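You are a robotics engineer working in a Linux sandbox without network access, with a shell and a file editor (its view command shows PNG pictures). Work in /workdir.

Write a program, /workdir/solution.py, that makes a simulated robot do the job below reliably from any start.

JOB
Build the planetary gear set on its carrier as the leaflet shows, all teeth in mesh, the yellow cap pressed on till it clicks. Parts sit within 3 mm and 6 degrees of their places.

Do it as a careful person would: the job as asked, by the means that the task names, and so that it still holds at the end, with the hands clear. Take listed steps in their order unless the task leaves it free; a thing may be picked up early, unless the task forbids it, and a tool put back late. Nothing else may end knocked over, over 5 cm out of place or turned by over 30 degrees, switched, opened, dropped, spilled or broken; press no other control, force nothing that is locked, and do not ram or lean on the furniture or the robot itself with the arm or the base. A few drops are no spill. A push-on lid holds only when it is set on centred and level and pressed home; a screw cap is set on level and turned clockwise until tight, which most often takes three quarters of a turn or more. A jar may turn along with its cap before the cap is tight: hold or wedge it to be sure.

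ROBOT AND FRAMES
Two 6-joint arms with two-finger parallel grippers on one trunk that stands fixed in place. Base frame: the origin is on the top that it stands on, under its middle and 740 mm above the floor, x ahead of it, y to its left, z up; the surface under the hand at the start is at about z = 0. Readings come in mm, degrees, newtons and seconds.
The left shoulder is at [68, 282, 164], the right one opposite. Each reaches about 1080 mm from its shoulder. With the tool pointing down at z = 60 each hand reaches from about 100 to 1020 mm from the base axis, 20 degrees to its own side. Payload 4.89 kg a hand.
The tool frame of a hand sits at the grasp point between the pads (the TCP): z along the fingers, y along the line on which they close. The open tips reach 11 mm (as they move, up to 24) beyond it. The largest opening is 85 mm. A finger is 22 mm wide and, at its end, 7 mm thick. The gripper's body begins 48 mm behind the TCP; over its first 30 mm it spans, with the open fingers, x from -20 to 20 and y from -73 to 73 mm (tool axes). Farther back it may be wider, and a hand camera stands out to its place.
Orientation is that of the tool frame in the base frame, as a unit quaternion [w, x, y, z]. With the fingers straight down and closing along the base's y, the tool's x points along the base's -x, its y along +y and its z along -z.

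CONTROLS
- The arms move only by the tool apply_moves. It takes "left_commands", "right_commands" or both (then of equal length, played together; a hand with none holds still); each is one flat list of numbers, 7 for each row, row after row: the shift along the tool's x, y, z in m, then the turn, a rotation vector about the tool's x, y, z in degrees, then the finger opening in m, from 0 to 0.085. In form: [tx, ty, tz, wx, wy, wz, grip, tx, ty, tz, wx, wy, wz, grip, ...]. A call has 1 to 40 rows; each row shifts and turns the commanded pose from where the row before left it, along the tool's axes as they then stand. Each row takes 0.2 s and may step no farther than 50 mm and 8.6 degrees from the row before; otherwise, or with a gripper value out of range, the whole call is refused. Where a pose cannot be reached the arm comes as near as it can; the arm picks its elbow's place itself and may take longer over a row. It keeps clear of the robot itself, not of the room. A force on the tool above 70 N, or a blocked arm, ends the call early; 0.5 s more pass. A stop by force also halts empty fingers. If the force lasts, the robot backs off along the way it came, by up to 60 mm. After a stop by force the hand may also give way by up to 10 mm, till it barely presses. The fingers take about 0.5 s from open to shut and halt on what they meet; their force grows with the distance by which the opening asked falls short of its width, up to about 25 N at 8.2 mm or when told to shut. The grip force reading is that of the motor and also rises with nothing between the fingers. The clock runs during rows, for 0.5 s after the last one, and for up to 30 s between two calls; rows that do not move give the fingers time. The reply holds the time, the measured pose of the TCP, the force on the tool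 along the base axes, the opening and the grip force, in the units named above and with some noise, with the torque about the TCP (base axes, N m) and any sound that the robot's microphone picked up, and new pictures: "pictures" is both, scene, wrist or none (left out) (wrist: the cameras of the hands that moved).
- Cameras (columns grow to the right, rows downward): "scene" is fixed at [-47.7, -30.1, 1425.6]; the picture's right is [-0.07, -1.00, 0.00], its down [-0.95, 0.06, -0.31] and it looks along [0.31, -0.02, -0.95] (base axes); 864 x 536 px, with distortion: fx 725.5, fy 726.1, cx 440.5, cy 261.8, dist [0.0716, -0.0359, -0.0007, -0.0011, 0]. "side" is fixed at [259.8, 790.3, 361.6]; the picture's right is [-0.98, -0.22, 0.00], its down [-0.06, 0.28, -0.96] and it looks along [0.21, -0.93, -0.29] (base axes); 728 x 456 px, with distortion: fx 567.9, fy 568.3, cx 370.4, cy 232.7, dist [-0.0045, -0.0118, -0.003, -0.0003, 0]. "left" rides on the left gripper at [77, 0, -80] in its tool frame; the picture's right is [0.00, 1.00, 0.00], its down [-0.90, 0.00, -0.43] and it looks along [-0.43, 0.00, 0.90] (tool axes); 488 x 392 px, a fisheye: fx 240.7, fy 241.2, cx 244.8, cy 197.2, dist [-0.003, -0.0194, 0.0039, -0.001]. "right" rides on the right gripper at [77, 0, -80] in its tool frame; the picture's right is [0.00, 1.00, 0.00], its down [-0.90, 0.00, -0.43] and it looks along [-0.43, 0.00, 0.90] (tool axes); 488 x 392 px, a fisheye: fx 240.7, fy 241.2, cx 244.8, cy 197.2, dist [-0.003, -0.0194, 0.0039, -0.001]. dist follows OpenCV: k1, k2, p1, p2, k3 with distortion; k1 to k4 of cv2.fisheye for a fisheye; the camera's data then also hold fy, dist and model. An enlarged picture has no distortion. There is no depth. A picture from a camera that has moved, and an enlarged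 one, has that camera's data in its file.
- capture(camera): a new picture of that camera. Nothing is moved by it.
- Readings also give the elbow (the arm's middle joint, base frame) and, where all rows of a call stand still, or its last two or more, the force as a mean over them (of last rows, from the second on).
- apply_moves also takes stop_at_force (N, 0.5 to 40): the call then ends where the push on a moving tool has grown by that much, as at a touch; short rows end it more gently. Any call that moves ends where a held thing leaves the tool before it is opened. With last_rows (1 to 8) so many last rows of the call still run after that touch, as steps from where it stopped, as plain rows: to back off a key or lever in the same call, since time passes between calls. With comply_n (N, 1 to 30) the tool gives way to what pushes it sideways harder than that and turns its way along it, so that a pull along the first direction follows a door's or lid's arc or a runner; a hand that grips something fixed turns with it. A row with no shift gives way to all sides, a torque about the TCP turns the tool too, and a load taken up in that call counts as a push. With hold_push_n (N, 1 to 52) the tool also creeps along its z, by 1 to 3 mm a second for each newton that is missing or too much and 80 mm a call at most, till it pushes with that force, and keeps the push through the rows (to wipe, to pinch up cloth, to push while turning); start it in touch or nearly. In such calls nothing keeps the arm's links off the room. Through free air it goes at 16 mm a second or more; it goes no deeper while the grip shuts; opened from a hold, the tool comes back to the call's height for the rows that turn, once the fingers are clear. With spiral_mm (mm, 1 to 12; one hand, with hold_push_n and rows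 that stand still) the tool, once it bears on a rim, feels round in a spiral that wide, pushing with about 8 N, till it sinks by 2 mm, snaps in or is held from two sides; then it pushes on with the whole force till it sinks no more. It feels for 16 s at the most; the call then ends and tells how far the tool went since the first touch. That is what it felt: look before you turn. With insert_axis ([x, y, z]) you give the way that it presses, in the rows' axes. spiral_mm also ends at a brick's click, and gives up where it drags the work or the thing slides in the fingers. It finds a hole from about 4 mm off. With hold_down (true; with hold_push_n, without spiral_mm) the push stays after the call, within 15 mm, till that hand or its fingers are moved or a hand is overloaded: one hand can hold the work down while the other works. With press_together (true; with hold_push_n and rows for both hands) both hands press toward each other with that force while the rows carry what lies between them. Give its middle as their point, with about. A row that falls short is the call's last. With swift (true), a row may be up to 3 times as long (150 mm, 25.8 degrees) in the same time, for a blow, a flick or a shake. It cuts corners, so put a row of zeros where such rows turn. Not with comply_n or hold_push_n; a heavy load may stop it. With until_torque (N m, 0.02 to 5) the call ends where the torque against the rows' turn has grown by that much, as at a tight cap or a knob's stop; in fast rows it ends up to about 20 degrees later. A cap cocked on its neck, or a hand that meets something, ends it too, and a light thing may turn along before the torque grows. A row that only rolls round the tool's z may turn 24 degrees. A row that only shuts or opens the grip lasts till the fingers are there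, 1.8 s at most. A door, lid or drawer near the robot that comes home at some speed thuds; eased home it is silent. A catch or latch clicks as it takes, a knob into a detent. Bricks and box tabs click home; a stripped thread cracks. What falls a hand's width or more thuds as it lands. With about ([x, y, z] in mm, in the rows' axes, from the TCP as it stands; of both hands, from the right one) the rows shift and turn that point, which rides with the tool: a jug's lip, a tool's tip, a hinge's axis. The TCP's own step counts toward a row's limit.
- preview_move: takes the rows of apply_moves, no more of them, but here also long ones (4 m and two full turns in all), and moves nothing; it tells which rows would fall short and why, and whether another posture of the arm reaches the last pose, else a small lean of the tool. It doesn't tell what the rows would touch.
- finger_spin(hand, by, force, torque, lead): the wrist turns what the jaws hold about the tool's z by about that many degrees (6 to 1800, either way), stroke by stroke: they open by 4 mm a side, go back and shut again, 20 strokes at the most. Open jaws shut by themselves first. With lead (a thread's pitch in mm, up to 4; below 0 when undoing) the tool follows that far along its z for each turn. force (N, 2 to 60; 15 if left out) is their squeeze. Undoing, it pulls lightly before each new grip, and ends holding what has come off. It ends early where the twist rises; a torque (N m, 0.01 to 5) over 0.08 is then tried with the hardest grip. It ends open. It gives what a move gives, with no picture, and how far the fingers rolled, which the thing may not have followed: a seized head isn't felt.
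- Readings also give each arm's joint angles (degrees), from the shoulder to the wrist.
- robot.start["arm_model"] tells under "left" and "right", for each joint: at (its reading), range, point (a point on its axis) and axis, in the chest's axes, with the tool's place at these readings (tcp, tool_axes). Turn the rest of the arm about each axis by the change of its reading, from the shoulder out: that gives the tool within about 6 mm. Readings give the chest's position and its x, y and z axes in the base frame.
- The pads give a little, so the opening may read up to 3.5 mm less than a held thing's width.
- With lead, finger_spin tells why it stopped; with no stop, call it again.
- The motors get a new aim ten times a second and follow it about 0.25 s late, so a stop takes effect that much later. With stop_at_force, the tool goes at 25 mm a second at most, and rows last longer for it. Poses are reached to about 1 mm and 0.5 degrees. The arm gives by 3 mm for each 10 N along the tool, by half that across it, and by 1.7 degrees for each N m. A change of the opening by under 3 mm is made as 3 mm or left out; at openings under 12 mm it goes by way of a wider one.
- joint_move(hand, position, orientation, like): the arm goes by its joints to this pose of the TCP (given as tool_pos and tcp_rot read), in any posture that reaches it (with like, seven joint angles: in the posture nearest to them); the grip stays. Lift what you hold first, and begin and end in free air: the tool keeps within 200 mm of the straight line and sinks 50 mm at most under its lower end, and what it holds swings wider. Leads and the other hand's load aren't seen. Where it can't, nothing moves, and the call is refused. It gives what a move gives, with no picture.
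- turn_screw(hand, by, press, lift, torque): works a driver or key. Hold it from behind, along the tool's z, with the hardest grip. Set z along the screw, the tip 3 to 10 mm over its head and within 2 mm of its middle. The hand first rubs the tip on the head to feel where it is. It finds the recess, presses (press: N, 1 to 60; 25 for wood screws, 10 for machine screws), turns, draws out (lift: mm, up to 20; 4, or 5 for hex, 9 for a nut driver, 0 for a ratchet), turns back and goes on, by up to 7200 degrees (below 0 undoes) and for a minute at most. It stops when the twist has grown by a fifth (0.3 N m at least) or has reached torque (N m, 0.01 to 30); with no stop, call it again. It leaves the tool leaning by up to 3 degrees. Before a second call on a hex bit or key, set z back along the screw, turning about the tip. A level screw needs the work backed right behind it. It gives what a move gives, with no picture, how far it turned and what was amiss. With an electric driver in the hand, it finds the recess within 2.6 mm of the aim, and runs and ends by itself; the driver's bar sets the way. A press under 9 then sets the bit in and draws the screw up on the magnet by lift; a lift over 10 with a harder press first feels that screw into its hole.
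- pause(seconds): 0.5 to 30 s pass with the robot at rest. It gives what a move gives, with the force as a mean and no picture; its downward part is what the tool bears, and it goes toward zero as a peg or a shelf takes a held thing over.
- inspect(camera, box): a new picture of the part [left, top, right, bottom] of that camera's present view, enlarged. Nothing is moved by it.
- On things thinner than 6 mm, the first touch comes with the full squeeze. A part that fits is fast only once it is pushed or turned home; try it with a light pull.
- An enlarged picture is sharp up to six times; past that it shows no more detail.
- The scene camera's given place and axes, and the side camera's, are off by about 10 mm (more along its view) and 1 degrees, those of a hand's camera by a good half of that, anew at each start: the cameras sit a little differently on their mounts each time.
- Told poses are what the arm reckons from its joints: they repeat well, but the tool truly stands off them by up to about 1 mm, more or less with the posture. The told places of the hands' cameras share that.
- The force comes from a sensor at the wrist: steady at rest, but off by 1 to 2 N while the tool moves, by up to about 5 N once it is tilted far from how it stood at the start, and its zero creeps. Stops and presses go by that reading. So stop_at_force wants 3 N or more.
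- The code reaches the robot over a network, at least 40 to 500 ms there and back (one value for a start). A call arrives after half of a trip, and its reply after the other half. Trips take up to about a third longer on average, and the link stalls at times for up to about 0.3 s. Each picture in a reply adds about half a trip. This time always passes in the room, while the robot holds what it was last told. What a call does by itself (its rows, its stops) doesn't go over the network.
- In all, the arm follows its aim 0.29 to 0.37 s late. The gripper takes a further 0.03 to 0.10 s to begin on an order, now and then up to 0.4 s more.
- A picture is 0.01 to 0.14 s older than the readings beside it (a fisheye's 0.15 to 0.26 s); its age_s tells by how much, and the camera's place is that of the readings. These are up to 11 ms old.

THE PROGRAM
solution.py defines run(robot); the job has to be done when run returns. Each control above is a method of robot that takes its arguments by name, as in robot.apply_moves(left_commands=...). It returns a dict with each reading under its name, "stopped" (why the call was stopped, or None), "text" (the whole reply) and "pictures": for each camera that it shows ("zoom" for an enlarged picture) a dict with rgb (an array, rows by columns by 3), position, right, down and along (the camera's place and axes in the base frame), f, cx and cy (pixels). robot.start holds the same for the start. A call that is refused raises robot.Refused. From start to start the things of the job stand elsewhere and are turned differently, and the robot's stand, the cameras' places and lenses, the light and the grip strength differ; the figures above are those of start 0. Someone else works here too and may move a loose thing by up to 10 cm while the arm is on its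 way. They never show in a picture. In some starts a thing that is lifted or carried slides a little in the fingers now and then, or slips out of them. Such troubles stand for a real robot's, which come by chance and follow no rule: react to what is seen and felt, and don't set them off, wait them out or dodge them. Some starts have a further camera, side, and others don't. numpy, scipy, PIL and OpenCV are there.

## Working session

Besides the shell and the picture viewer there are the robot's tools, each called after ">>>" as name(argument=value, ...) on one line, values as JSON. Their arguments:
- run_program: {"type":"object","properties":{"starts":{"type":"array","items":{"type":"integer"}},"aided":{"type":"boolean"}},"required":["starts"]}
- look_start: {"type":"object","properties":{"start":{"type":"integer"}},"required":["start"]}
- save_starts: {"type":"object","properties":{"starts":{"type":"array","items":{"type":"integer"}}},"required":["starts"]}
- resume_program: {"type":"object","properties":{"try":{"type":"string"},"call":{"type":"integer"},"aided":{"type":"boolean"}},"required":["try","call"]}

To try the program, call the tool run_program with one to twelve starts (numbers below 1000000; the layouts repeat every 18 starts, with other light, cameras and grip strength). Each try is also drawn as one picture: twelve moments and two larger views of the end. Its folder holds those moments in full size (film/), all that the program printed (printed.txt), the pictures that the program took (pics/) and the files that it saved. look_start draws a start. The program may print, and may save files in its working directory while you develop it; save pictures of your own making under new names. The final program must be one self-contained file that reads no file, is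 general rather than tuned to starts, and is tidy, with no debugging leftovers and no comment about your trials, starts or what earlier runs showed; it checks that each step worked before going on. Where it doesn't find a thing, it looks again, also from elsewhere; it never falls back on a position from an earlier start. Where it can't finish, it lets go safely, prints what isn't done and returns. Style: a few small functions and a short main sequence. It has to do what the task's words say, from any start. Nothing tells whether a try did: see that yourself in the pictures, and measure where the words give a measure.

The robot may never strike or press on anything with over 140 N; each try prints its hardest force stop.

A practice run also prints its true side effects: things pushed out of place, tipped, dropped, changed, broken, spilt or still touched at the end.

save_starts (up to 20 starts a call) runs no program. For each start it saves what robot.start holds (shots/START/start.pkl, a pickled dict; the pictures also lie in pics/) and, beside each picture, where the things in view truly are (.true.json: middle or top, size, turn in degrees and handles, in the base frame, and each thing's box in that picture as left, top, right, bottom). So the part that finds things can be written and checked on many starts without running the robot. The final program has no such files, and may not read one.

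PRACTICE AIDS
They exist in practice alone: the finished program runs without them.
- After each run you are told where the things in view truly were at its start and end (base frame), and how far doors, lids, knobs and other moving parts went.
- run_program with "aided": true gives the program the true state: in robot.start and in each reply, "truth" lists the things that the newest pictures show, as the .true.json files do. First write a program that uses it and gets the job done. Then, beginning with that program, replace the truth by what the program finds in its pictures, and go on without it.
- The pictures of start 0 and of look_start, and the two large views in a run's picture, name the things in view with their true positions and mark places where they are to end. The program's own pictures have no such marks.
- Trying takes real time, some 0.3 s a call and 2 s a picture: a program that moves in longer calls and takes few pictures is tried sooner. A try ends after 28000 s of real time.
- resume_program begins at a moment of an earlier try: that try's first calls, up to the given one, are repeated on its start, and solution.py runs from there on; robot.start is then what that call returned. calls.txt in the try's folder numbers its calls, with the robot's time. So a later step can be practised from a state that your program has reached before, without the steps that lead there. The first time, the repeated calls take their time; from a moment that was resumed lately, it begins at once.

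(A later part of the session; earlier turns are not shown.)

```bash
cd /workdir && wc -l src/* && cat src/a_geometry.py src/b_shapes.py
```

```text
   66 src/a_geometry.py
  168 src/b_shapes.py
  332 src/c_vision.py
  179 src/d_arm.py
   74 src/e_plan.py
  289 src/f_cell.py
  379 src/g_task.py
 1487 total
"""Builds the planetary gear set of the leaflet on its carrier.

Every part is found by fitting a model of its edges to the pictures, is measured again in the
fingers, lowered into its place by feel and then checked. Lengths are in mm, angles in degrees,
and a pose is a 4 x 4 matrix in the base frame.
"""
import heapq
import itertools
import re
from functools import cached_property

import cv2
import numpy as np
from numpy.linalg import inv, norm
from scipy.optimize import least_squares
from scipy.spatial.distance import cdist
from scipy.spatial.transform import Rotation

X, Y, Z = np.eye(3)


# ---------------------------------------------------------------- poses

def shift(x=0.0, y=0.0, z=0.0):
    pose = np.eye(4)
    pose[:3, 3] = x, y, z
    return pose


def turn(axis, degrees=1.0):
    pose = np.eye(4)
    pose[:3, :3] = Rotation.from_rotvec(np.multiply(axis, degrees), degrees=True).as_matrix()
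    return pose


def carry(pose, points):
    return points @ pose[:3, :3].T + pose[:3, 3]


def spin_of(pose):
    return Rotation.from_matrix(pose[:3, :3]).as_rotvec(degrees=True)


def tilt_of(pose):
    return np.degrees(np.arccos(np.clip(pose[2, 2], -1, 1)))


def bearing_of(vector):
    return np.degrees(np.arctan2(vector[1], vector[0]))


def wrap(angle, period=360.0):
    return (angle + period / 2) % period - period / 2


def nudge(pose, step):
    """The pose, shifted by step[:3] and turned about its own origin by step[3:] (outer axes)."""
    return shift(*pose[:3, 3] + step[:3]) @ turn(step[3:]) @ shift(*-pose[:3, 3]) @ pose


def upright(pose):
    """The pose with its tilt taken out."""
    axis = np.cross(pose[:3, 2], Z)
    return nudge(pose, np.r_[0, 0, 0, axis / (norm(axis) + 1e-12) * tilt_of(pose)])


# ---------------------------------------------------------------- models of the things

SIGHT_STEPS = np.geomspace(0.7, 90, 22)
# Colours: the range of the hue, and the least saturation.
ORANGE, YELLOW, RED = (15, 58, 0.4), (37, 68, 0.45), (-22, 16, 0.27)
BLUE, PALE_BLUE, GAUDY = (200, 238, 0.34), (200, 238, 0.2), (0, 360, 0.62)


def circle(r, z, x=0.0, y=0.0):
    """Edge points of a circle, as rows of place and direction."""
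    a = np.linspace(0, 2 * np.pi, int(np.clip(3 * r, 20, 96)), endpoint=False)
    return np.c_[x + r * np.cos(a), y + r * np.sin(a), z + 0 * a, -np.sin(a), np.cos(a), 0 * a]


def line(*corners, step=2.5):
    """Edge points along straight lines from corner to corner."""
    rows = []
    for a, b in zip(np.array(corners[:-1], float), np.array(corners[1:], float)):
        count = max(1, round(norm(b - a) / step))
        points = a + np.outer(np.arange(count) + 0.5, (b - a) / count)
        rows.append(np.hstack([points, 0 * points + (b - a) / norm(b - a)]))
    return np.vstack(rows)


def around(count, *edges):
    """The edges, repeated evenly round the z axis."""
    rows = np.vstack(edges)
    turns = [turn(Z, 360 * k / count) for k in range(count)]
    return np.vstack([np.c_[carry(t, rows[:, :3]), carry(t, rows[:, 3:])] for t in turns])


def toothing(count, root, tip, low, high):
    """What shows of a gear's teeth: their ends from below, their tips from the side, their ridges from above."""
    ends = [((root, 1.8, low), (tip, 0.7, low)), ((tip, 0.6, low + 1), (tip, 0.6, high - 1)), ((root, 0.6, high), (tip, 0.25, high))]
    return [around(count, *[line(*np.array(pair) * (1, s, 1), step=step) for s in (-1, 1)])
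            for pair, step in zip(ends, (1.3, 3, 1.3))]


def grid(corner, one, other, step):
    """Points all over the parallelogram that two sides span from a corner."""
    a, b = (np.linspace(0, 1, int(norm(side) / step) + 2) for side in (one, other))
    return (corner + a[:, None, None] * one + b[:, None] * other).reshape(-1, 3)


class Shape:
    """A thing in its own frame, with z along its axis and the origin in its foot.

    drums: (bore radius, outer radius, from z, to z) of the round bodies that it consists of
    edges: what a camera sees of it, besides the drums' outlines and its teeth
    body: further points of its surface
    hue, paint: the range of its colour, and points at which that shows
    grips: (width, z to which the fingers may reach, z of the free end) of the stretches by which it may be taken
    wall: how far from the axis these lie
    side: the tilt of the axis when it lies on its side
    period: the turn about its axis after which it looks the same, None for a round thing
    """

    def __init__(self, name, drums, edges, teeth=(), body=(), hue=None, paint=None, grips=(), wall=0, side=None, period=None):
        self.name, self.drums, self.edges, self.teeth = name, drums, np.vstack(edges), teeth
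        self.hue, self.paint, self.grips, self.wall, self.side, self.period = hue, paint, grips, wall, side, period
        walls = [circle(r, z) for _, r, low, high in drums for z in np.linspace(low, high, int((high - low) / 4) + 2)]
        self.skin = np.vstack([rows[:, :3] for rows in (self.edges, *teeth, *walls, *body)])
        self.height = self.edges[:, 2].max()
        self.middle = Z * self.height / 2
        self.size = norm((self.skin if drums else self.edges[:, :3]) - self.middle, axis=1).max()

    def reverse(self, pose):
        """The pose, turned end for end."""
        return pose @ shift(z=self.height) @ turn(X, 180)

    def teeth_from(self, eye):
        return self.teeth[np.digitize((eye[2] - self.teeth[1][:, 2].mean()) / (norm(eye[:2]) + 1e-9), (-0.75, 0.75))]

    def seen_from(self, eye, teeth):
        """The edge points that an eye at this place in the thing's frame can see."""
        rows = [self.edges] + ([self.teeth_from(eye)] if teeth and self.teeth else [])
        for _, r, low, high in self.drums:
            if norm(eye[:2]) > max(2 * r, abs(eye[2]) / 4) and high - low > 4:
                for side in (-1, 1):
                    a = np.arctan2(eye[1], eye[0]) + side * np.arccos(r / norm(eye[:2]))
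                    rows.append(line(*[(r * np.cos(a), r * np.sin(a), z) for z in (low, high)]))
        rows = np.vstack(rows)
        return rows[~self.hides(rows[:, :3], eye)]

    def contains(self, x, y, z):
        r, inside = np.sqrt(x * x + y * y), np.zeros(z.shape, bool)
        for bore, outer, low, high in self.drums:
            inside |= (r > 1.02 * bore) & (r < outer - 0.15) & (z > low + 0.1) & (z < high - 0.1)
        return inside

    def hides(self, points, eye):
        """Which of the points lie behind the thing's body."""
        rays = (eye - points) / norm(eye - points, axis=1, keepdims=True)
        return self.contains(*points.T[:, None] + rays.T[:, None] * SIGHT_STEPS[:, None]).any(axis=0)


PITCH = 40
WALL = grid((195, -900, 0), 1800 * Y, 700 * Z, 30)  # behind the foot of the leaflet
PIN_HOLES = [(62, y) for y in (-81, -27, 27, 81)]
SOCKETS = np.vstack([circle(r, 12, x, y) for _, y in PIN_HOLES for x, r in ((62, 2), (0, 3), (0, 9))])[:, :3]
SLOPE = np.array([0.53, 0, 0.85])
HALF_ARM = [(17.5, 15, 6), (44, 12.6, 6), (49.5, 10, 6), (52, 4.5, 6)]

CARRIER = Shape('carrier', [(7.25, 57.1, 30, 34), (0, 68, 6, 30)],
                [circle(7.25, 34), circle(57.1, 34), circle(67.2, 30),
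                 around(4, circle(6.15, 34, PITCH), circle(4.7, 6.7, 63, 63), line((70, -66, 6), (70, 66, 6), step=8))],
                body=[grid((-70, -70, 6), 140 * X, 140 * Y, 6), *[circle(r, 34) for r in range(12, 57, 6)]],
                hue=PALE_BLUE, paint=around(4, line((54, 66, 6), (66, 54, 6))), period=90)
BOARD = Shape('board', [],
              [line((102, 113, 12), (-102, 113, 12), (-102, -113, 12), (102, -113, 12), (102, 113, 12), step=5),
               circle(7, 12, -68, 69), *[circle(12.3, 12, 0, y) for _, y in PIN_HOLES], *[circle(5.7, 12, *xy) for xy in PIN_HOLES]],
              body=[grid((-102, -113, 12), 204 * X, 226 * Y, 4), *[circle(4, 21, 0, y) for _, y in PIN_HOLES]])
LEAFLET = Shape('leaflet', [], [line(210 * Y + 60 * SLOPE, 210 * Y, -210 * Y, -210 * Y + 60 * SLOPE, step=3)],
                body=[grid(-220 * Y, 440 * Y, 305 * SLOPE, 9), *[grid(220 * s * Y, 305 * SLOPE, 30 * X, 12) for s in (-1, 1)],
                      *[grid(220 * s * Y, 190 * X, 5 * Z, 12) for s in (-1, 1)]])
PIN = Shape('pin', [(0, 5, 1.3, 44.7)], [circle(3.7, 46), circle(5, 44.7), circle(3.7, 0), circle(5, 1.3)],
            grips=[(10, 21.5, 45)], side=90)
BUSH = Shape('bush', [(5.3, 11, 0, 3), (5.3, 7.6, 3, 23.6)],
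             [circle(5.3, 24.5), circle(6.7, 24.5), circle(7.6, 23.6), circle(11, 3), circle(11, 0), circle(5.6, 0)],
             hue=ORANGE, paint=np.vstack([circle(9.3, 1.5), circle(6.5, 22)]),
             grips=[(15.2, 3.5, 23.6), (22, 18.5, 0)], side=99)
RING = Shape('ring gear', [(63.1, 68.2, 0, 17)], [circle(68.2, 17), circle(63.1, 17), circle(68.2, 0)],
             teeth=toothing(48, 62.6, 58.4, 0, 17), grips=[(10.5, -0.2, 17)], wall=63, period=7.5)
PLANET = Shape('planet gear', [(7.85, 16.8, 0, 14), (7.85, 13, 14, 21)],
               [circle(9, 22), circle(7.85, 21), circle(12.5, 22), circle(13, 14), circle(16.8, 14),
                circle(16.8, 0), circle(9, 0)], teeth=toothing(16, 17.3, 21.9, 0, 14),
               grips=[(26, 14, 21.5), (43, -4, 13), (43, 18, 0)], side=90, period=22.5)
SUN = Shape('sun gear', [(0, 6, 1, 10), (0, 11.4, 10, 13), (0, 16.8, 13, 27), (0, 11, 27, 34), (0, 8.3, 34, 57), (0, 7, 57, 71)],
            [circle(7, 71), circle(11, 34), circle(11, 27), circle(16.8, 27), circle(16.8, 13), circle(11.4, 10), circle(5.2, 0)],
            teeth=toothing(16, 17.3, 21.9, 13, 27),
            grips=[(16.6, 37.3, 57)], side=109, period=22.5)
PLATE = Shape('carrier plate', [],
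              [circle(9.9, 6), around(4, circle(6.4, 6, PITCH), line(*HALF_ARM, *[(x, -y, z) for x, y, z in HALF_ARM[::-1]]))],
              body=[around(4, line((0, 0, 0), (50, 0, 0)))], hue=BLUE, paint=around(4, line((13, 0, 6), (31, 0, 6))),
              grips=[(59.5, -0.5, 6)], period=90)
BEARING = Shape('bearing', [(8.5, 17.5, 0.6, 9.4)],
                [circle(9.1, 10), circle(16.8, 10), circle(10.9, 9.8), circle(15.1, 9.8), circle(17.5, 0.6)],
                hue=RED, paint=circle(13, 9.8), grips=[(35, -0.5, 10)])
CAP = Shape('cap', [(7.3, 10.1, 0, 16.1), (0, 7.6, 7, 16.1)],
            [circle(9, 17), circle(10.1, 16.1), circle(10.1, 14), circle(10.1, 0.2), circle(7.3, 0)],
            hue=YELLOW, paint=np.vstack([circle(8.7, 2), circle(8.2, 14)]), grips=[(20.2, 1.3, 16), (20.2, 16, 0)], side=90)

# The leaflet's steps: the part, its place on the carrier, and how high over that it first meets the others.
ON_PINS = [(PITCH, 0), (0, PITCH), (-PITCH, 0), (0, -PITCH)]
STEPS = [*[(PIN, shift(x, y, 23), 11) for x, y in ON_PINS], *[(BUSH, shift(x, y, 34), 35) for x, y in ON_PINS],
         (RING, shift(z=30), 8), *[(PLANET, shift(x, y, 37), 32) for x, y in ON_PINS], (SUN, shift(z=24), 14),
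         (PLATE, shift(z=59), 37), (BEARING, shift(z=65), 31), (CAP, shift(z=82.5), 14)]


class Thing:
    """A thing of the job, where it was first and last seen, and the score that it takes to recognise it there."""

    def __init__(self, shape, pose, least=None):
        self.shape, self.pose, self.least = shape, pose, least or (0.47 if shape in (PIN, RING) else 0.62)
        self.origin = pose

    @property
    def middle(self):
        return carry(self.pose, self.shape.middle)

    @property
    def skin(self):
        return carry(self.pose, self.shape.skin)

    def hides(self, points, eye):
        return self.shape.hides(carry(inv(self.pose), points), carry(inv(self.pose), eye))
```

```bash
cd /workdir && cat src/c_vision.py
```

```text
# ---------------------------------------------------------------- pictures

NARROW, WIDE = (1.5, 1, 0.6, 0.4, 0.4), (3, 2, 1.5, 1, 0.6, 0.4, 0.4)


class View:
    """A picture without distortion, the pose of the camera that took it, and what may screen things in it."""

    def __init__(self, rgb, pose, f, centre, screens=()):
        self.rgb, self.pose, self.f, self.centre, self.screens = rgb, pose, f, np.array(centre, float), screens
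        self.source = self.changed = self.fresh = None

    @property
    def eye(self):
        return self.pose[:3, 3]

    @cached_property
    def tone(self):
        return blur(15.8 * np.sqrt(self.rgb + 4.0), 0.8)

    @cached_property
    def flow(self):
        """The direction of the edges as a doubled angle: of length 1 on an edge, 0 off it. Colour counts more than shade."""
        vivid = self.tone + 4 * blur(self.tone - self.tone.mean(axis=2, keepdims=True), 1)
        dx, dy = (cv2.Scharr(vivid, -1, k, 1 - k, scale=1 / 32) for k in (1, 0))
        tensor = blur(np.dstack([(dx * dx - dy * dy).sum(2), (2 * dx * dy).sum(2), (dx * dx + dy * dy).sum(2)]), 0.7)
        return tensor[..., :2] / (tensor[..., 2:] + 22)

    def project(self, points):
        local = (points - self.eye) @ self.pose[:3, :3]
        return self.centre + self.f * local[..., :2] / np.maximum(local[..., 2:], 1)

    def scale(self, point):
        """Pixels per mm at a point."""
        return self.f / ((point - self.eye) @ self.pose[:3, 2])

    def ground(self, pixels, z):
        rays = np.insert((pixels - self.centre) / self.f, 2, 1, axis=-1) @ self.pose[:3, :3].T
        return self.eye + rays * (z - self.eye[2]) / np.minimum(rays[..., 2:], -0.05)

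    def shows(self, pixels):
        return ((pixels > 2) & (pixels < np.array(self.rgb.shape[1::-1]) - 3)).all(axis=-1)

    def overhead(self, place, reach, scale):
        """The square round a place as a camera looking straight down from the same spot would show it."""
        size = int(2 * reach * scale)
        flat = View(None, shift(*self.eye) @ turn(X, 180), scale * (self.eye[2] - place[2]), (0, 0))
        flat.centre = size / 2 - flat.project(place)
        pixels = self.project(flat.ground(np.mgrid[:size, :size].T, place[2])).astype(np.float32)
        excess = self.f / norm(place - self.eye) / scale
        rgb = cv2.GaussianBlur(self.rgb, (0, 0), 0.4 * excess) if excess > 1.3 else self.rgb
        flat.rgb = cv2.remap(rgb, pixels, None, cv2.INTER_LINEAR, borderMode=cv2.BORDER_REPLICATE)
        outside = ~self.shows(pixels)
        flat.flow[outside], flat.rgb[outside] = 0, 0
        return flat

    def plan(self, scale):
        """The whole picture as from straight above."""
        corners = self.ground(np.array([(0, 0), (0, 1), (1, 0), (1, 1)]) * self.rgb.shape[1::-1], 0)
        return self.overhead((corners.min(axis=0) + corners.max(axis=0)) / 2, min(np.ptp(corners, axis=0).max() / 2, 330), scale)

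    def apart(self, points):
        """Which pixels are well apart from these points."""
        mask, pixels = np.zeros(self.rgb.shape[:2], np.uint8), self.project(points)
        mask[tuple(pixels[self.shows(pixels)].astype(int).T[::-1])] = 1
        return cv2.dilate(mask, cv2.getStructuringElement(cv2.MORPH_ELLIPSE, (15, 15))) == 0

    def bare(self, things):
        """Which pixels show the bench or a flat top, and nothing else of these things."""
        marks = [carry(t.pose, t.shape.edges[:, :3]) if t.shape in (BOARD, CARRIER) else t.skin for t in things]
        return self.apart(np.vstack(marks)) & self.rgb.any(axis=2)

    def compare(self, before, place, sockets):
        """Notes where the picture differs from an earlier one of the place, and how much with new edges there is round each pixel."""
        pixels = before.project(self.ground(np.indices(self.rgb.shape[1::-1]).T, place[2])).astype(np.float32)
        old = cv2.remap(before.tone, pixels, None, cv2.INTER_LINEAR, borderMode=cv2.BORDER_REPLICATE)
        tone = self.tone * np.median(old / self.tone, axis=(0, 1))
        self.changed = (np.maximum(tone - cv2.dilate(old, None), cv2.erode(old, None) - tone).max(axis=2) > 9) & before.shows(pixels)
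        edged = blur(norm(self.flow, axis=2), 2 * self.scale(place)) > 0.2
        self.fresh = blur(self.changed & edged & self.apart(sockets), 4 * self.scale(place))

    def sample(self, image, points):
        """The values of an image at the points, NaN for those that are out of the picture or screened."""
        pixels, values = self.project(points), np.full(len(points), np.nan)
        seen = self.shows(pixels)
        for screen in self.screens:
            seen[seen] = ~screen.hides(points[seen], self.eye)
        values[seen] = image[tuple(pixels[seen].astype(int).T[::-1])]
        return values

    def outline(self, shape, pose, teeth=False):
        """The visible edge points of a thing at a pose: in its own frame, as pixels, their normals, and what each counts."""
        rows = whole = shape.seen_from(carry(inv(pose), self.eye), teeth)
        for screen in self.screens:
            hidden = screen.hides(carry(pose, rows[:, :3]), self.eye)
            rows = rows[~hidden] if (~hidden).sum() > 20 else rows
        return (rows[:, :3], *self.trace(rows, pose), 1 / max(len(rows), len(whole) / 3))

    def trace(self, rows, pose):
        pixels = self.project(carry(pose, rows[:, :3]))
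        along = self.project(carry(pose, rows[:, :3] + 0.1 * rows[:, 3:])) - pixels
        return pixels, along[:, ::-1] * (-1, 1) / (norm(along, axis=1, keepdims=True) + 1e-9)

    def agreement(self, pixels, normals):
        """For each edge point, how well the picture's edges there run the same way, from -1 to 1."""
        flow = cv2.remap(self.flow, pixels[None].astype(np.float32), None, cv2.INTER_LINEAR)[0]
        return (flow * doubled(normals)).sum(axis=1)

    def nearest_edges(self, pixels, normals, reach):
        """The picture's edge across from each point, within reach pixels, and whether there is one."""
        steps = np.arange(-reach - 1, reach + 1.1, 0.5)
        probes = (pixels[:, None] + steps[:, None] * normals[:, None]).astype(np.float32)
        tones = cv2.remap(self.tone, probes, None, cv2.INTER_CUBIC, borderMode=cv2.BORDER_REPLICATE)
        slope = norm(tones[:, 2:] - tones[:, :-2], axis=2)
        before, here, after, steps = slope[:, :-2], slope[:, 1:-1], slope[:, 2:], steps[2:-2]
        peak = (((here >= after) & (here > before)) * np.minimum(here, 20) * np.exp(-1.4 * (steps / reach) ** 2)).argmax(1)
        before, here, after = (v[np.arange(len(peak)), peak] for v in (before, here, after))
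        offset = steps[peak] + np.clip(0.25 * (before - after) / np.minimum(before - 2 * here + after, -1e-6), -0.5, 0.5)
        edges = pixels + offset[:, None] * normals
        return edges, self.shows(pixels) & (here >= np.maximum(before, after)) & (self.agreement(edges, normals) > 0.2)


def camera_pose(picture):
    pose = shift(*picture['position'])
    pose[:3, :3] = Rotation.from_matrix(np.transpose([picture[k] for k in ('right', 'down', 'along')])).as_matrix()
    return pose


def enlarge(robot, camera, box, mount):
    picture = robot.inspect(camera=camera, box=[int(v) for v in box])['pictures']['zoom']
    return View(picture['rgb'], camera_pose(picture) @ mount, picture['f'], (picture['cx'], picture['cy']))


def blur(image, width):
    return cv2.GaussianBlur(image.astype(np.float32), (0, 0), width)


def peaks(cue, spacing, least):
    """The pixels at which a map has its local maxima."""
    return np.argwhere((cue == cv2.dilate(cue, np.ones((int(spacing), int(spacing))))) & (cue > least))[:, ::-1]


def tinted(rgb, hue):
    h, s, v = cv2.split(cv2.cvtColor(rgb.astype(np.float32), cv2.COLOR_RGB2HSV))
    return (((h - hue[0]) % 360 < hue[1] - hue[0]) & (s > hue[2]) & (v > 40)).astype(np.float32)


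def doubled(normals):
    return np.c_[normals[:, 0] ** 2 - normals[:, 1] ** 2, 2 * normals[:, 0] * normals[:, 1]]


def prevailing(normals):
    """Which edge points run in the prevailing direction rather than across it."""
    return doubled(normals) @ doubled(normals).mean(axis=0) > 0


def balanced(along, across, share):
    """A score from what the edges of both directions add to it; both have to be there, so that a scratch won't do."""
    return (along + across + np.minimum(along / (share + 1e-3), across / (1 - share + 1e-3))).astype(np.float32) / 2


def slide(flats, shape, pose, reach):
    """Slides the thing's outline over overhead pictures by up to reach; gives the best score and its pose."""
    scale = flats[0].scale(carry(pose, shape.middle))
    margin, scores = int(reach * scale), []
    for flat in flats:
        _, pixels, normals, weight = flat.outline(shape, pose, teeth=scale > 1)
        cells, along = np.round(pixels).astype(int), prevailing(normals)
        corner, size = cells.min(axis=0), np.ptp(cells, axis=0) + 1
        templates = np.zeros((2, size[1], size[0], 2), np.float32)
        np.add.at(templates, (1 - along, *(cells - corner).T[::-1]), weight * doubled(normals))
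        window = cv2.warpAffine(flat.flow, np.c_[np.eye(2), margin - corner], tuple(size + 2 * margin), flags=cv2.INTER_NEAREST)
        scores.append(balanced(*[cv2.matchTemplate(window, t, cv2.TM_CCORR) for t in templates], along.mean()))
    _, score, _, peak = cv2.minMaxLoc(np.mean(scores, axis=0))
    return score, shift(*(np.array(peak) - margin) * (1, -1) / scale) @ pose


def phase(views, shape, pose):
    """The pose of a gear, turned about its axis till its teeth lie on those in the pictures."""
    poses = [pose @ turn(Z, shape.period * k / 30) for k in range(-15, 15)]
    pairs = [(view, shape.teeth_from(carry(inv(pose), view.eye))) for view in views]
    return max(poses, key=lambda p: sum(view.agreement(*view.trace(teeth, p)).sum() for view, teeth in pairs))


def fit(views, shape, pose, freedom, reaches):
    """Draws the thing's edges onto those in the pictures; gives a score from 0 to 1 and the pose.

    freedom is how far the pose may be off: three shifts, then three turns, along the outer axes.
    """
    total, probe = np.zeros(6), 0.01
    for count, reach in enumerate(reaches):
        teeth = bool(shape.teeth) and count > 1
        if teeth and count == 2:
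            pose = phase(views, shape, pose)
        slopes, errors = [np.diag(1 / np.array(freedom, float))], [-total / freedom]
        for view in views:
            points, pixels, normals, _ = view.outline(shape, pose, teeth)
            scale = view.f / norm(pose[:3, 3] - view.eye)
            span = max(reach * scale, 1.2)
            edges, found = view.nearest_edges(pixels, normals, span)
            error = ((edges - pixels) * normals).sum(axis=1)
            weight = found / np.sqrt(1 + (3 * error / span) ** 2) / (0.5 * scale)
            moved = [view.project(carry(nudge(pose, probe * step), points)) - pixels for step in np.eye(6)]
            slopes.append((np.array(moved) * normals).sum(axis=2).T / probe * weight[:, None])
            errors.append(error * weight)
        step = np.linalg.lstsq(np.vstack(slopes), np.concatenate(errors), rcond=None)[0]
        pose, total = nudge(pose, step), total + step
    return np.mean([support(view, shape, pose) for view in views]), pose


def support(view, shape, pose):
    """How well a picture bears out a pose, from 0 to 1."""
    _, pixels, normals, weight = view.outline(shape, pose, teeth=True)
    agreement, along = weight * view.agreement(pixels, normals), prevailing(normals)
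    return balanced(agreement[along].sum(), agreement[~along].sum(), along.mean())


def standing(shape, place):
    """The poses in which a thing could stand upright at a place."""
    if shape in (BOARD, LEAFLET):
        yaws = np.arange(-20, 21, 1.25)
    else:
        yaws = np.arange(0, shape.period, min(shape.period / 3, 4)) if shape.period else [0]
    return [shift(*place) @ turn(Z, yaw) for yaw in yaws]


def tint(view, shape, pose):
    """How much of the thing's colour there is where it would show, from 0 to 1."""
    if not shape.hue:
        return 1.0
    pixels = view.project(carry(pose, shape.paint[:, :3])).astype(np.float32)
    return min(1.0, 2 * tinted(cv2.remap(view.rgb, pixels[None], None, cv2.INTER_LINEAR), shape.hue).mean())


def spots(flat, shape):
    """The pixels of an overhead picture round which its colour or its edges hint at this kind of thing."""
    if shape.size > 60:
        return np.array(list(itertools.product((0.3, 0.7), repeat=2))) * len(flat.rgb)
    width = 0.45 * min(shape.size, 50 if shape.hue else 22) * flat.f / flat.eye[2]
    if shape.hue:
        return peaks(blur(tinted(flat.rgb, shape.hue), width), 2 * width, 0.04)
    return peaks(blur(norm(flat.flow, axis=2), width) - 0.8 * norm(blur(flat.flow, width), axis=2), 2 * width, 0.04)


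def patches(view, hue, things):
    """(score, place) of whatever stands out from the bench, by this colour or else by its edges, and is none of the things."""
    flat = view.plan(1)
    bare = flat.bare(things)
    if hue:
        odd, busy = bare * tinted(flat.rgb, hue), 0.7
    else:
        odd = bare * np.clip(norm(flat.tone - cv2.medianBlur(flat.tone.astype(np.uint8), 81), axis=2) / 20 - 0.4, 0, 1)
        flow = flat.flow * bare[..., None]
        busy = np.maximum(blur(norm(flow, axis=2), 8) - 0.6 * norm(blur(flow, 8), axis=2), 0)
    cue = np.sqrt(blur(odd, 8) * busy) * (1 - 2.5 * blur(odd, 60))
    return [(cue[y, x], flat.ground(np.array([x, y]), 12)) for x, y in peaks(cue, 35, 0.12)]


def freshness(views, points):
    """How new each point looks in the one of the compared pictures that shows it least so; 0 if none shows it."""
    return np.nan_to_num(np.fmin.reduce([view.sample(view.fresh, points) for view in views]))


def bins(view, things):
    """The places on the bench that are taken by something large and brightly coloured, other than the things."""
    flat = view.plan(1)
    taken = blur(flat.bare(things) * tinted(flat.rgb, GAUDY), 20) > 0.3
    return flat.ground(10 * np.argwhere(taken[::10, ::10])[:, ::-1], 0)


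def best(results):
    return max(results, key=lambda result: result[0])


def guess(flat, shape, poses, reach):
    """The best of some poses, each slid over an overhead picture: its score and where it came to lie."""
    _, pose = best(slide([flat], shape, pose, reach) for pose in poses)
    score, pose = slide([flat], shape, pose, 5 + reach / 10)
    return score * tint(flat, shape, pose), pose


def sightings(view, shape, levels=None):
    """(score, shape, pose) of all that resembles an upright thing in a picture; levels(place) tells what it could stand on."""
    scale = np.clip(50 / shape.size, 0.35, 1.4)
    flat = view.plan(scale)
    for pixel in spots(flat, shape):
        for level in [0] if shape.size > 60 else [0, 10] if shape is PLATE else levels(flat.ground(pixel, shape.height / 2))[-3:]:
            poses = standing(shape, flat.ground(pixel, level + shape.height / 2) - shape.middle)
            score, pose = guess(flat, shape, poses, len(flat.rgb) / scale / 4 if shape.size > 60 else 20)
            yield score, shape, pose


def refind(views, shape, pose, reach, freedom):
    """Score and pose of a thing that lies as thought, but up to reach aside and at any turn about its axis."""
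    flat = views[0].overhead(carry(pose, shape.middle), shape.size + reach + 10, np.clip(70 / shape.size, 1.1, 2))
    yaws = np.arange(-0.5, 0.5, min(1 / 3, 3 / shape.period)) * shape.period if shape.period else [0]
    _, pose = guess(flat, shape, [pose @ turn(Z, yaw) for yaw in yaws], reach)
    score, pose = fit(views, shape, pose, freedom, WIDE if shape.size > 60 else NARROW)
    return score * max(tint(view, shape, pose) for view in views), pose


def postures(shape, tilts, place, levels):
    """The poses in which a thing, at one of these tilts, has its middle over a place and reaches down to one of the levels."""
    for tilt in tilts:
        for yaw in np.linspace(0, 360, int(30 * np.sin(np.radians(tilt))) + 1, endpoint=False):
            for roll in range(0, 90, 8) if shape is PLATE else (0,):
                pose = turn(Z, yaw) @ turn(Y, tilt) @ turn(Z, roll) @ shift(*-shape.middle)
                yield from (shift(*place[:2], level - carry(pose, shape.skin)[:, 2].min()) @ pose for level in levels)


def any_way(views, shape, place, levels, possible):
    """(score, pose) of the likeliest possible ways in which a thing rests or, less likely, leans near a place."""
    def ranked(flats, poses, reach):
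        found = sorted((slide(flats, shape, pose, reach) for pose in poses), key=lambda f: -f[0] * tint(flats[0], shape, f[1]))
        return filter(possible, (pose for _, pose in found))

    def candidates(tilts, count):
        for rough in itertools.islice(ranked(coarse, postures(shape, tilts, place, levels), 14 + shape.size / 2), count):
            for pose in itertools.islice(ranked(fine, [shift(z=z) @ rough @ swing for swing in swings for z in (-3, 0, 4)], 6), 1):
                yield from [pose, shape.reverse(pose)] if shape is CAP else [pose]

    coarse, fine = ([view.overhead(place, shape.size + 50, np.clip(pixels / shape.size, 0.5, 1.8)) for view in views] for pixels in (28, 60))
    most = 180 if shape in (BUSH, PLANET, SUN, CAP) else 90 if shape in (PIN, BEARING) else 36
    resting = np.array([tilt for tilt in (0, shape.side, 180) if tilt is not None and tilt <= most])
    swings = [shift(*shape.middle) @ turn((x, y, 0)) @ shift(*-shape.middle) for x in (-4, 0, 4) for y in (-4, 0, 4)]
    for pose in itertools.chain(*[candidates([tilt], 7) for tilt in resting], candidates(np.arange(12, most, 12), 14)):
        score, pose = fit(views, shape, pose, (5, 5, 5, 10, 10, 10), WIDE)
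        if possible(pose):
            weight = 1 if shape in (RING, PLATE) or abs(resting - tilt_of(pose)).min() < 4 else 0.75
            yield weight * score * max(tint(view, shape, pose) for view in views), pose
```

```bash
cd /workdir && cat src/d_arm.py src/e_plan.py
```

```text
# ---------------------------------------------------------------- the arms

DOWN = turn(Y, 180)
GAP = 4.0


class Trouble(Exception):
    """A step did not come out as it should."""


def tip_length(opening):
    """How far the fingertips reach beyond the tool's origin."""
    return np.interp(opening, [20, 25, 35, 45, 55, 70, 85], [24, 23.6, 22.7, 21.4, 19.8, 15.9, 10.7])


class Gripper:
    """The hand at a pose as a set of boxes, with the fingers anywhere between two openings."""

    def __init__(self, pose, shut, opened=0.0, load=None):
        tip, inner, outer = tip_length(shut), shut / 2, max(shut, opened) / 2
        finger = [(11, outer + 8, tip - 8, tip), (11, outer + 14, tip - 37, tip - 8),
                  (18, outer + 32, tip - 55, tip - 37), (20, 73, -85, tip - 55)]
        boxes = [((-x, s * inner, back), (x, s * y, front)) for x, y, back, front in finger for s in (-1, 1)]
        boxes += [((-20, -45, -85), (20, 45, -48)), ((-60, -45, -150), (45, 45, -78)),
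                  ((45, -22, -125), (102, 22, -70)), ((-60, -60, -300), (60, 60, -150))]
        if load is not None:
            boxes.append((load.min(axis=0), load.max(axis=0)))
        boxes = np.array(boxes, float)
        self.pose, self.centres, self.halves = pose, boxes.mean(axis=1), abs(boxes[:, 1] - boxes[:, 0]) / 2

    def lowest(self, first=0):
        return (carry(self.pose, self.centres)[:, 2] - self.halves @ abs(self.pose[2, :3]))[first:].min()

    def room(self, points, ahead=0.8, most=20.0):
        """The gap across the tool to the nearest of the points that lie level with a box or just ahead of it."""
        local = carry(inv(self.pose), points)
        local = local[(abs(local[:, :2]) < 160).all(axis=1) & (local[:, 2] < (self.centres + self.halves)[:, 2].max() + ahead)]
        gaps = abs(local[:, None] - self.centres) - self.halves
        return norm(np.maximum(gaps[gaps[..., 2] < ahead][:, :2], 0), axis=1).min(initial=most)

    def hides(self, points, eye):
        """Which of the points lie behind a finger, or next to its outline, as seen from the eye."""
        start, rays = carry(inv(self.pose), eye), (points - eye) @ self.pose[:3, :3] + 1e-9
        ends = [(self.centres[:6] + s * (self.halves[:6] + 0.6) - start) / rays[:, None] for s in (-1, 1)]
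        enter, leave = np.minimum(*ends).max(axis=2), np.maximum(*ends).min(axis=2)
        return ((enter < leave) & (enter < 1.03)).any(axis=1)


class Arm:
    """One arm with its gripper and its camera."""

    def __init__(self, robot, side):
        self.robot, self.side = robot, side
        self.clicked = False
        self.note(robot.start)
        self.aim, self.grip = self.pose, 85.0
        self.base = np.array(robot.start['arm_model'][side]['point'][0][:2]) + robot.start['chest position'][:2]
        self.lens = robot.start['pictures'][side]
        self.camera, self.mount = inv(self.pose) @ camera_pose(self.lens), np.eye(4)
        self.rest = shift(self.base[0] + 400, self.base[1], 340) @ DOWN

    def note(self, reply):
        self.reply, self.opening = reply, reply[self.side + '_opening']
        self.force = np.array(reply[self.side + '_wrist_force'], float)  #dev
        self.clicked |= bool(re.search('heard.*(click|snap)', reply['text']))
        self.pose = shift(*reply[self.side + '_tool_pos'])
        self.pose[:3, :3] = Rotation.from_quat(np.roll(reply[self.side + '_tcp_rot'], -1)).as_matrix()

    def rows(self, poses):
        steps = [inv(a) @ b for a, b in zip([self.aim, *poses], poses)]
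        return {self.side + '_commands': [float(v) for s in steps for v in (*s[:3, 3] / 1000, *spin_of(s), self.grip / 1000)]}

    def reaches(self, *poses):
        text = self.robot.preview_move(**self.rows(poses))['text']
        log('   preview', text[:150]) if 'short' in text else None  #dev
        return 'short' not in text

    def move(self, *goals, step=40.0, still=1, **options):
        """Goes straight from goal to goal; tells whether it got there without being stopped."""
        poses = [self.aim]
        for goal in goals:
            start, way, spin = poses[-1], goal[:3, 3] - poses[-1][:3, 3], spin_of(goal @ inv(poses[-1]))
            count = int(max(norm(way) / step, norm(spin) / 8)) + 1
            poses += [nudge(start, np.r_[way, spin] * (k + 1) / count) for k in range(count)]
        poses = poses[1:] + poses[-1:] * still
        for k in range(0, len(poses), 40):
            begin, batch = self.aim, poses[k:k + 40]
            self.note(self.robot.apply_moves(**self.rows(batch), **options))
            self.aim = batch[-1]
            miss = np.r_[self.pose[:3, 3] - self.aim[:3, 3], spin_of(self.pose @ inv(self.aim))]
            log('   %s t%.0f' % (self.side[0], self.reply['time_s']), self.pose[:3, 3], 'miss', miss, 'F', self.force, 'M', self.reply[self.side + '_moment'], 'open', self.opening, self.reply[self.side + '_gripper_force'], self.reply['stopped'] or '', odd(self.reply))  #dev
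            if self.reply['stopped'] or norm(miss) > 4 + 0.02 * norm(self.aim[:3, 3] - begin[:3, 3]):
                self.aim = self.pose
                return False
        return True

    def settle(self):
        """In free air, lets the reckoned aim follow where the hand really is."""
        self.aim = nudge(self.aim, 0.5 * np.r_[self.pose[:3, 3] - self.aim[:3, 3], spin_of(self.pose @ inv(self.aim))])

        self.grip = float(np.clip(opening, 0, 85))
        self.move(still=4)

    def look(self, place, radius, screens=()):
        """An enlarged picture of what lies within a radius of a place."""
        x, y, z = carry(inv(self.pose @ self.camera @ self.mount), place)
        height, width = self.lens['rgb'].shape[:2]
        half = min(self.lens['f'] * np.arctan(radius / norm([x, y, z])), 150)
        middle = self.lens['f'] * np.arctan2(np.hypot(x, y), z) * np.array([x, y]) / (np.hypot(x, y) + 1e-9)
        middle = np.clip(middle + (self.lens['cx'], self.lens['cy']), half, (width - 1 - half, height - 1 - half))
        view = enlarge(self.robot, self.side, (*middle - half, *middle + half), self.mount)
        view.screens, view.source = [Gripper(self.pose, self.opening), *screens], (self, self.pose, place, radius)
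        return view

    def heading(self, pose):
        """How far the hand is turned about the vertical from facing away from the arm's base."""
        return wrap(bearing_of(upright(pose @ DOWN)[:3, 0]) - bearing_of(pose[:2, 3] - self.base))

    def facing(self, place, heading):
        """The pose at a place with the fingers straight down and this heading."""
        return shift(*place) @ turn(Z, heading + bearing_of(place[:2] - self.base)) @ DOWN

    def viewpoint(self, pose, place, distance, aside=0.0):
        """The tool pose, turned like this one, at which the camera has a place this far ahead along the tool."""
        pose = shift(*place - pose[:3, 3]) @ pose
        return pose @ shift(*aside * X - self.camera[:3, 3] - distance * Z)

    def can_take(self, pose):
        """Whether the wrist keeps well within its range, and far enough from the base, at this pose."""
        return 225 < norm(carry(pose, -242 * Z)[:2] - self.base) < 800 and abs(self.heading(pose)) < 135

    def wrist_room(self, pose, obstacles):
        """The gap between the three wrist joints and the bench or the obstacles, with the tool at a pose."""
        last, side = carry(pose, -242 * Z), np.sign(self.base[1])
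        pan = bearing_of(last[:2] - self.base) + side * np.degrees(np.arcsin(min(1, 134 / norm(last[:2] - self.base))))
        across = turn(Z, pan)[:3, 1]
        middle = last + 100 * np.cross(across, pose[:3, 2]) / norm(np.cross(across, pose[:3, 2]))
        joints = np.array([last, middle, middle + 127 * side * across])
        return min(joints[:, 2].min() - 15, cdist(joints, obstacles).min()) - 65

    def route(self, goal, height):
        """Poses that lead from the aim up to a height, across round the arm's base, and to just over the goal."""
        ends = [shift(z=max(0, height - pose[2, 3])) @ pose for pose in (self.aim, goal)]
        headings = [self.heading(pose) for pose in ends]
        leans = [spin_of(inv(self.facing(pose[:3, 3], h)) @ pose) for pose, h in zip(ends, headings)]
        nearest = min(260, *[norm(pose[:2, 3] - self.base) for pose in ends])
        way = ends[1][:3, 3] - ends[0][:3, 3]
        count = int(max(norm(way) / 36, (abs(headings[1] - headings[0]) + norm(leans[1] - leans[0])) / 7)) + 2
        poses = []
        for t in np.linspace(0, 1, count):
            place = ends[0][:3, 3] + t * way
            place[:2] = self.base + (place[:2] - self.base) * max(1, nearest / norm(place[:2] - self.base))
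            poses.append(self.facing(place, np.interp(t, (0, 1), headings)) @ turn(leans[0] + t * (leans[1] - leans[0])))
        return poses

    def clear_route(self, goal, obstacles, load):
        """The lowest route to the goal that clears the obstacles, or None."""
        for height in max(self.aim[2, 3], goal[2, 3]) + np.arange(0, 400, 20):
            poses = self.route(goal, min(height, 420))
            hands = [Gripper(pose, min(self.grip, self.opening), max(self.grip, self.opening), load) for pose in poses]
            if all(hand.lowest() > 15 and hand.room(obstacles, ahead=10) > 6 and self.wrist_room(hand.pose, obstacles) > 0 for hand in hands):
                return poses

    def travel(self, goal, obstacles, load=None, step=40.0):
        """Goes to the goal, if need be away from its base first and by way of its place of rest; tells whether it got there."""
        for detour in (False, True):
            if detour:
                outward = self.aim[:2, 3] - self.base
                self.move(shift(*60 * outward / norm(outward), 60) @ self.aim, step=8, stop_at_force=10)
                self.move(*self.route(self.rest, self.rest[2, 3]), step=step)
            if poses := self.clear_route(goal, obstacles, load):
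                arrived = self.move(*poses, goal, step=step, still=2)
                self.settle()
                if arrived or self.reply['stopped']:
                    return arrived
        return False


# ---------------------------------------------------------------- choosing how to hold a part

def cheapest(options, surcharge):
    """Goes through (cost, option) pairs by rising total cost; the surcharge is only reckoned when it matters."""
    heap = [(cost, k, False, option) for k, (cost, option) in enumerate(options)]
    heapq.heapify(heap)
    while heap:
        cost, k, final, option = heapq.heappop(heap)
        if final:
            yield cost, option
        elif np.isfinite(extra := surcharge(option)):
            heapq.heappush(heap, (cost + extra, k, True, option))


def crowding(arm, tool, width, obstacles, floor=0.0):
    """A cost that grows as the open fingers get near to something, and is infinite where they or the wrist would touch it."""
    hand = Gripper(tool, width, width + 2 * GAP)
    if hand.lowest() < floor + 0.9 or Gripper(tool, width).lowest(first=4) < floor + 6:
        return np.inf
    room = hand.room(obstacles, most=10)
    if room < 1 or any(arm.wrist_room(tool @ shift(z=-back), obstacles) < 10 for back in (0, 70)):
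        return np.inf
    return 6 * (1 - room / 10) ** 2


def pad_settings(shape, grip, lean):
    """(cost, tool pose in the part's frame) of the ways to put the pads on a stretch of a part with this lean of the tool."""
    (width, deep, end), sine, cosine = grip, abs(np.sin(np.radians(lean))) + 1e-6, np.cos(np.radians(lean))
    frame = shift(0, shape.wall, end) @ turn(X, 180 * (deep > end))
    beyond, heft = max(0, abs(lean) - 60) / 7, 12 + 90 * sine * (shape is SUN)
    for across in (0, -4, 4, -7, 7) if lean else (0,):
        for depth in np.arange(abs(end - deep) - 1.7 - (11 + across) * sine, 14 if shape is RING else 3.9, -2.5):
            contact = min(depth, (11 - across) / sine) + min(beyond / cosine, (11 + across) / sine)
            yield (4 * shape.grips.index(grip) + abs(lean) / 16 + abs(across) / 7 + heft / contact,
                   frame @ shift(z=-depth) @ DOWN @ turn(Y, lean) @ shift(-across * np.sign(lean), 0, beyond - tip_length(width)))


def releases(arm, hold, width, targets, obstacles):
    """(cost, tool pose) of the ways to set a part, held at a pose in the tool, to one of its targets; the best first."""
    local = carry(inv(targets[0]), obstacles)
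    obstacles = obstacles[(norm(local[:, :2], axis=1) > width / 2 + 1) & (norm(local, axis=1) < 500)]
    tools = [tool for tool in targets @ inv(hold) if tilt_of(tool) > 120 and arm.can_take(tool)]
    options = [((arm.heading(tool) / 90) ** 2 + (180 - tilt_of(tool)) / 16, tool) for tool in tools]
    return cheapest(options, lambda tool: crowding(arm, tool, width, obstacles))


def grasps(arms, part, targets, obstacles):
    """(arm, width, tool pose) of the ways to take a part so that it can go to one of its targets; the best first."""
    shape, floor = part.shape, part.skin[:, 2].min()
    sides = {PLATE: np.arange(45, 360, 90), RING: np.arange(0, 360, 15)}.get(shape)
    leans = range(-88, 89, 8) if sides is None else (0,)
    settings = {(grip, lean): found for grip in shape.grips for lean in leans if (found := list(pad_settings(shape, grip, lean)))}
    options = []
    for pose in [part.pose] + [shape.reverse(part.pose)] * (shape is PIN):
        for side in np.arange(0, 360, 10) + bearing_of(pose[2, :2]) if sides is None else sides:
            turned = pose @ turn(Z, side)
            for (grip, lean), found in settings.items():
                rough = turned @ found[0][1]
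                for arm in [arm for arm in arms if tilt_of(rough) > 120 and arm.can_take(rough)]:
                    cost = (180 - tilt_of(rough)) / 16 + (arm.heading(rough) / 90) ** 2 + norm(pose[:2, 3] - arm.base) / 100
                    options += [(cost + extra, (arm, grip[0], turned @ tool, pose, (arm, grip, lean, k)))
                                for k, (extra, tool) in enumerate(found)]
    near, at_target = obstacles[norm(obstacles[:, :2] - part.pose[:2, 3], axis=1) < 500], {}

    def surcharge(option):
        arm, width, tool, pose, setting = option
        cost = crowding(arm, tool, width, near, floor) if at_target.get(setting) != np.inf else np.inf
        if np.isfinite(cost) and setting not in at_target:
            at_target[setting] = next(releases(arm, inv(tool) @ pose, width, targets, obstacles), (np.inf,))[0]
        return cost + at_target.get(setting, 0)

    return (option[:4] for _, option in cheapest(options, surcharge))
```

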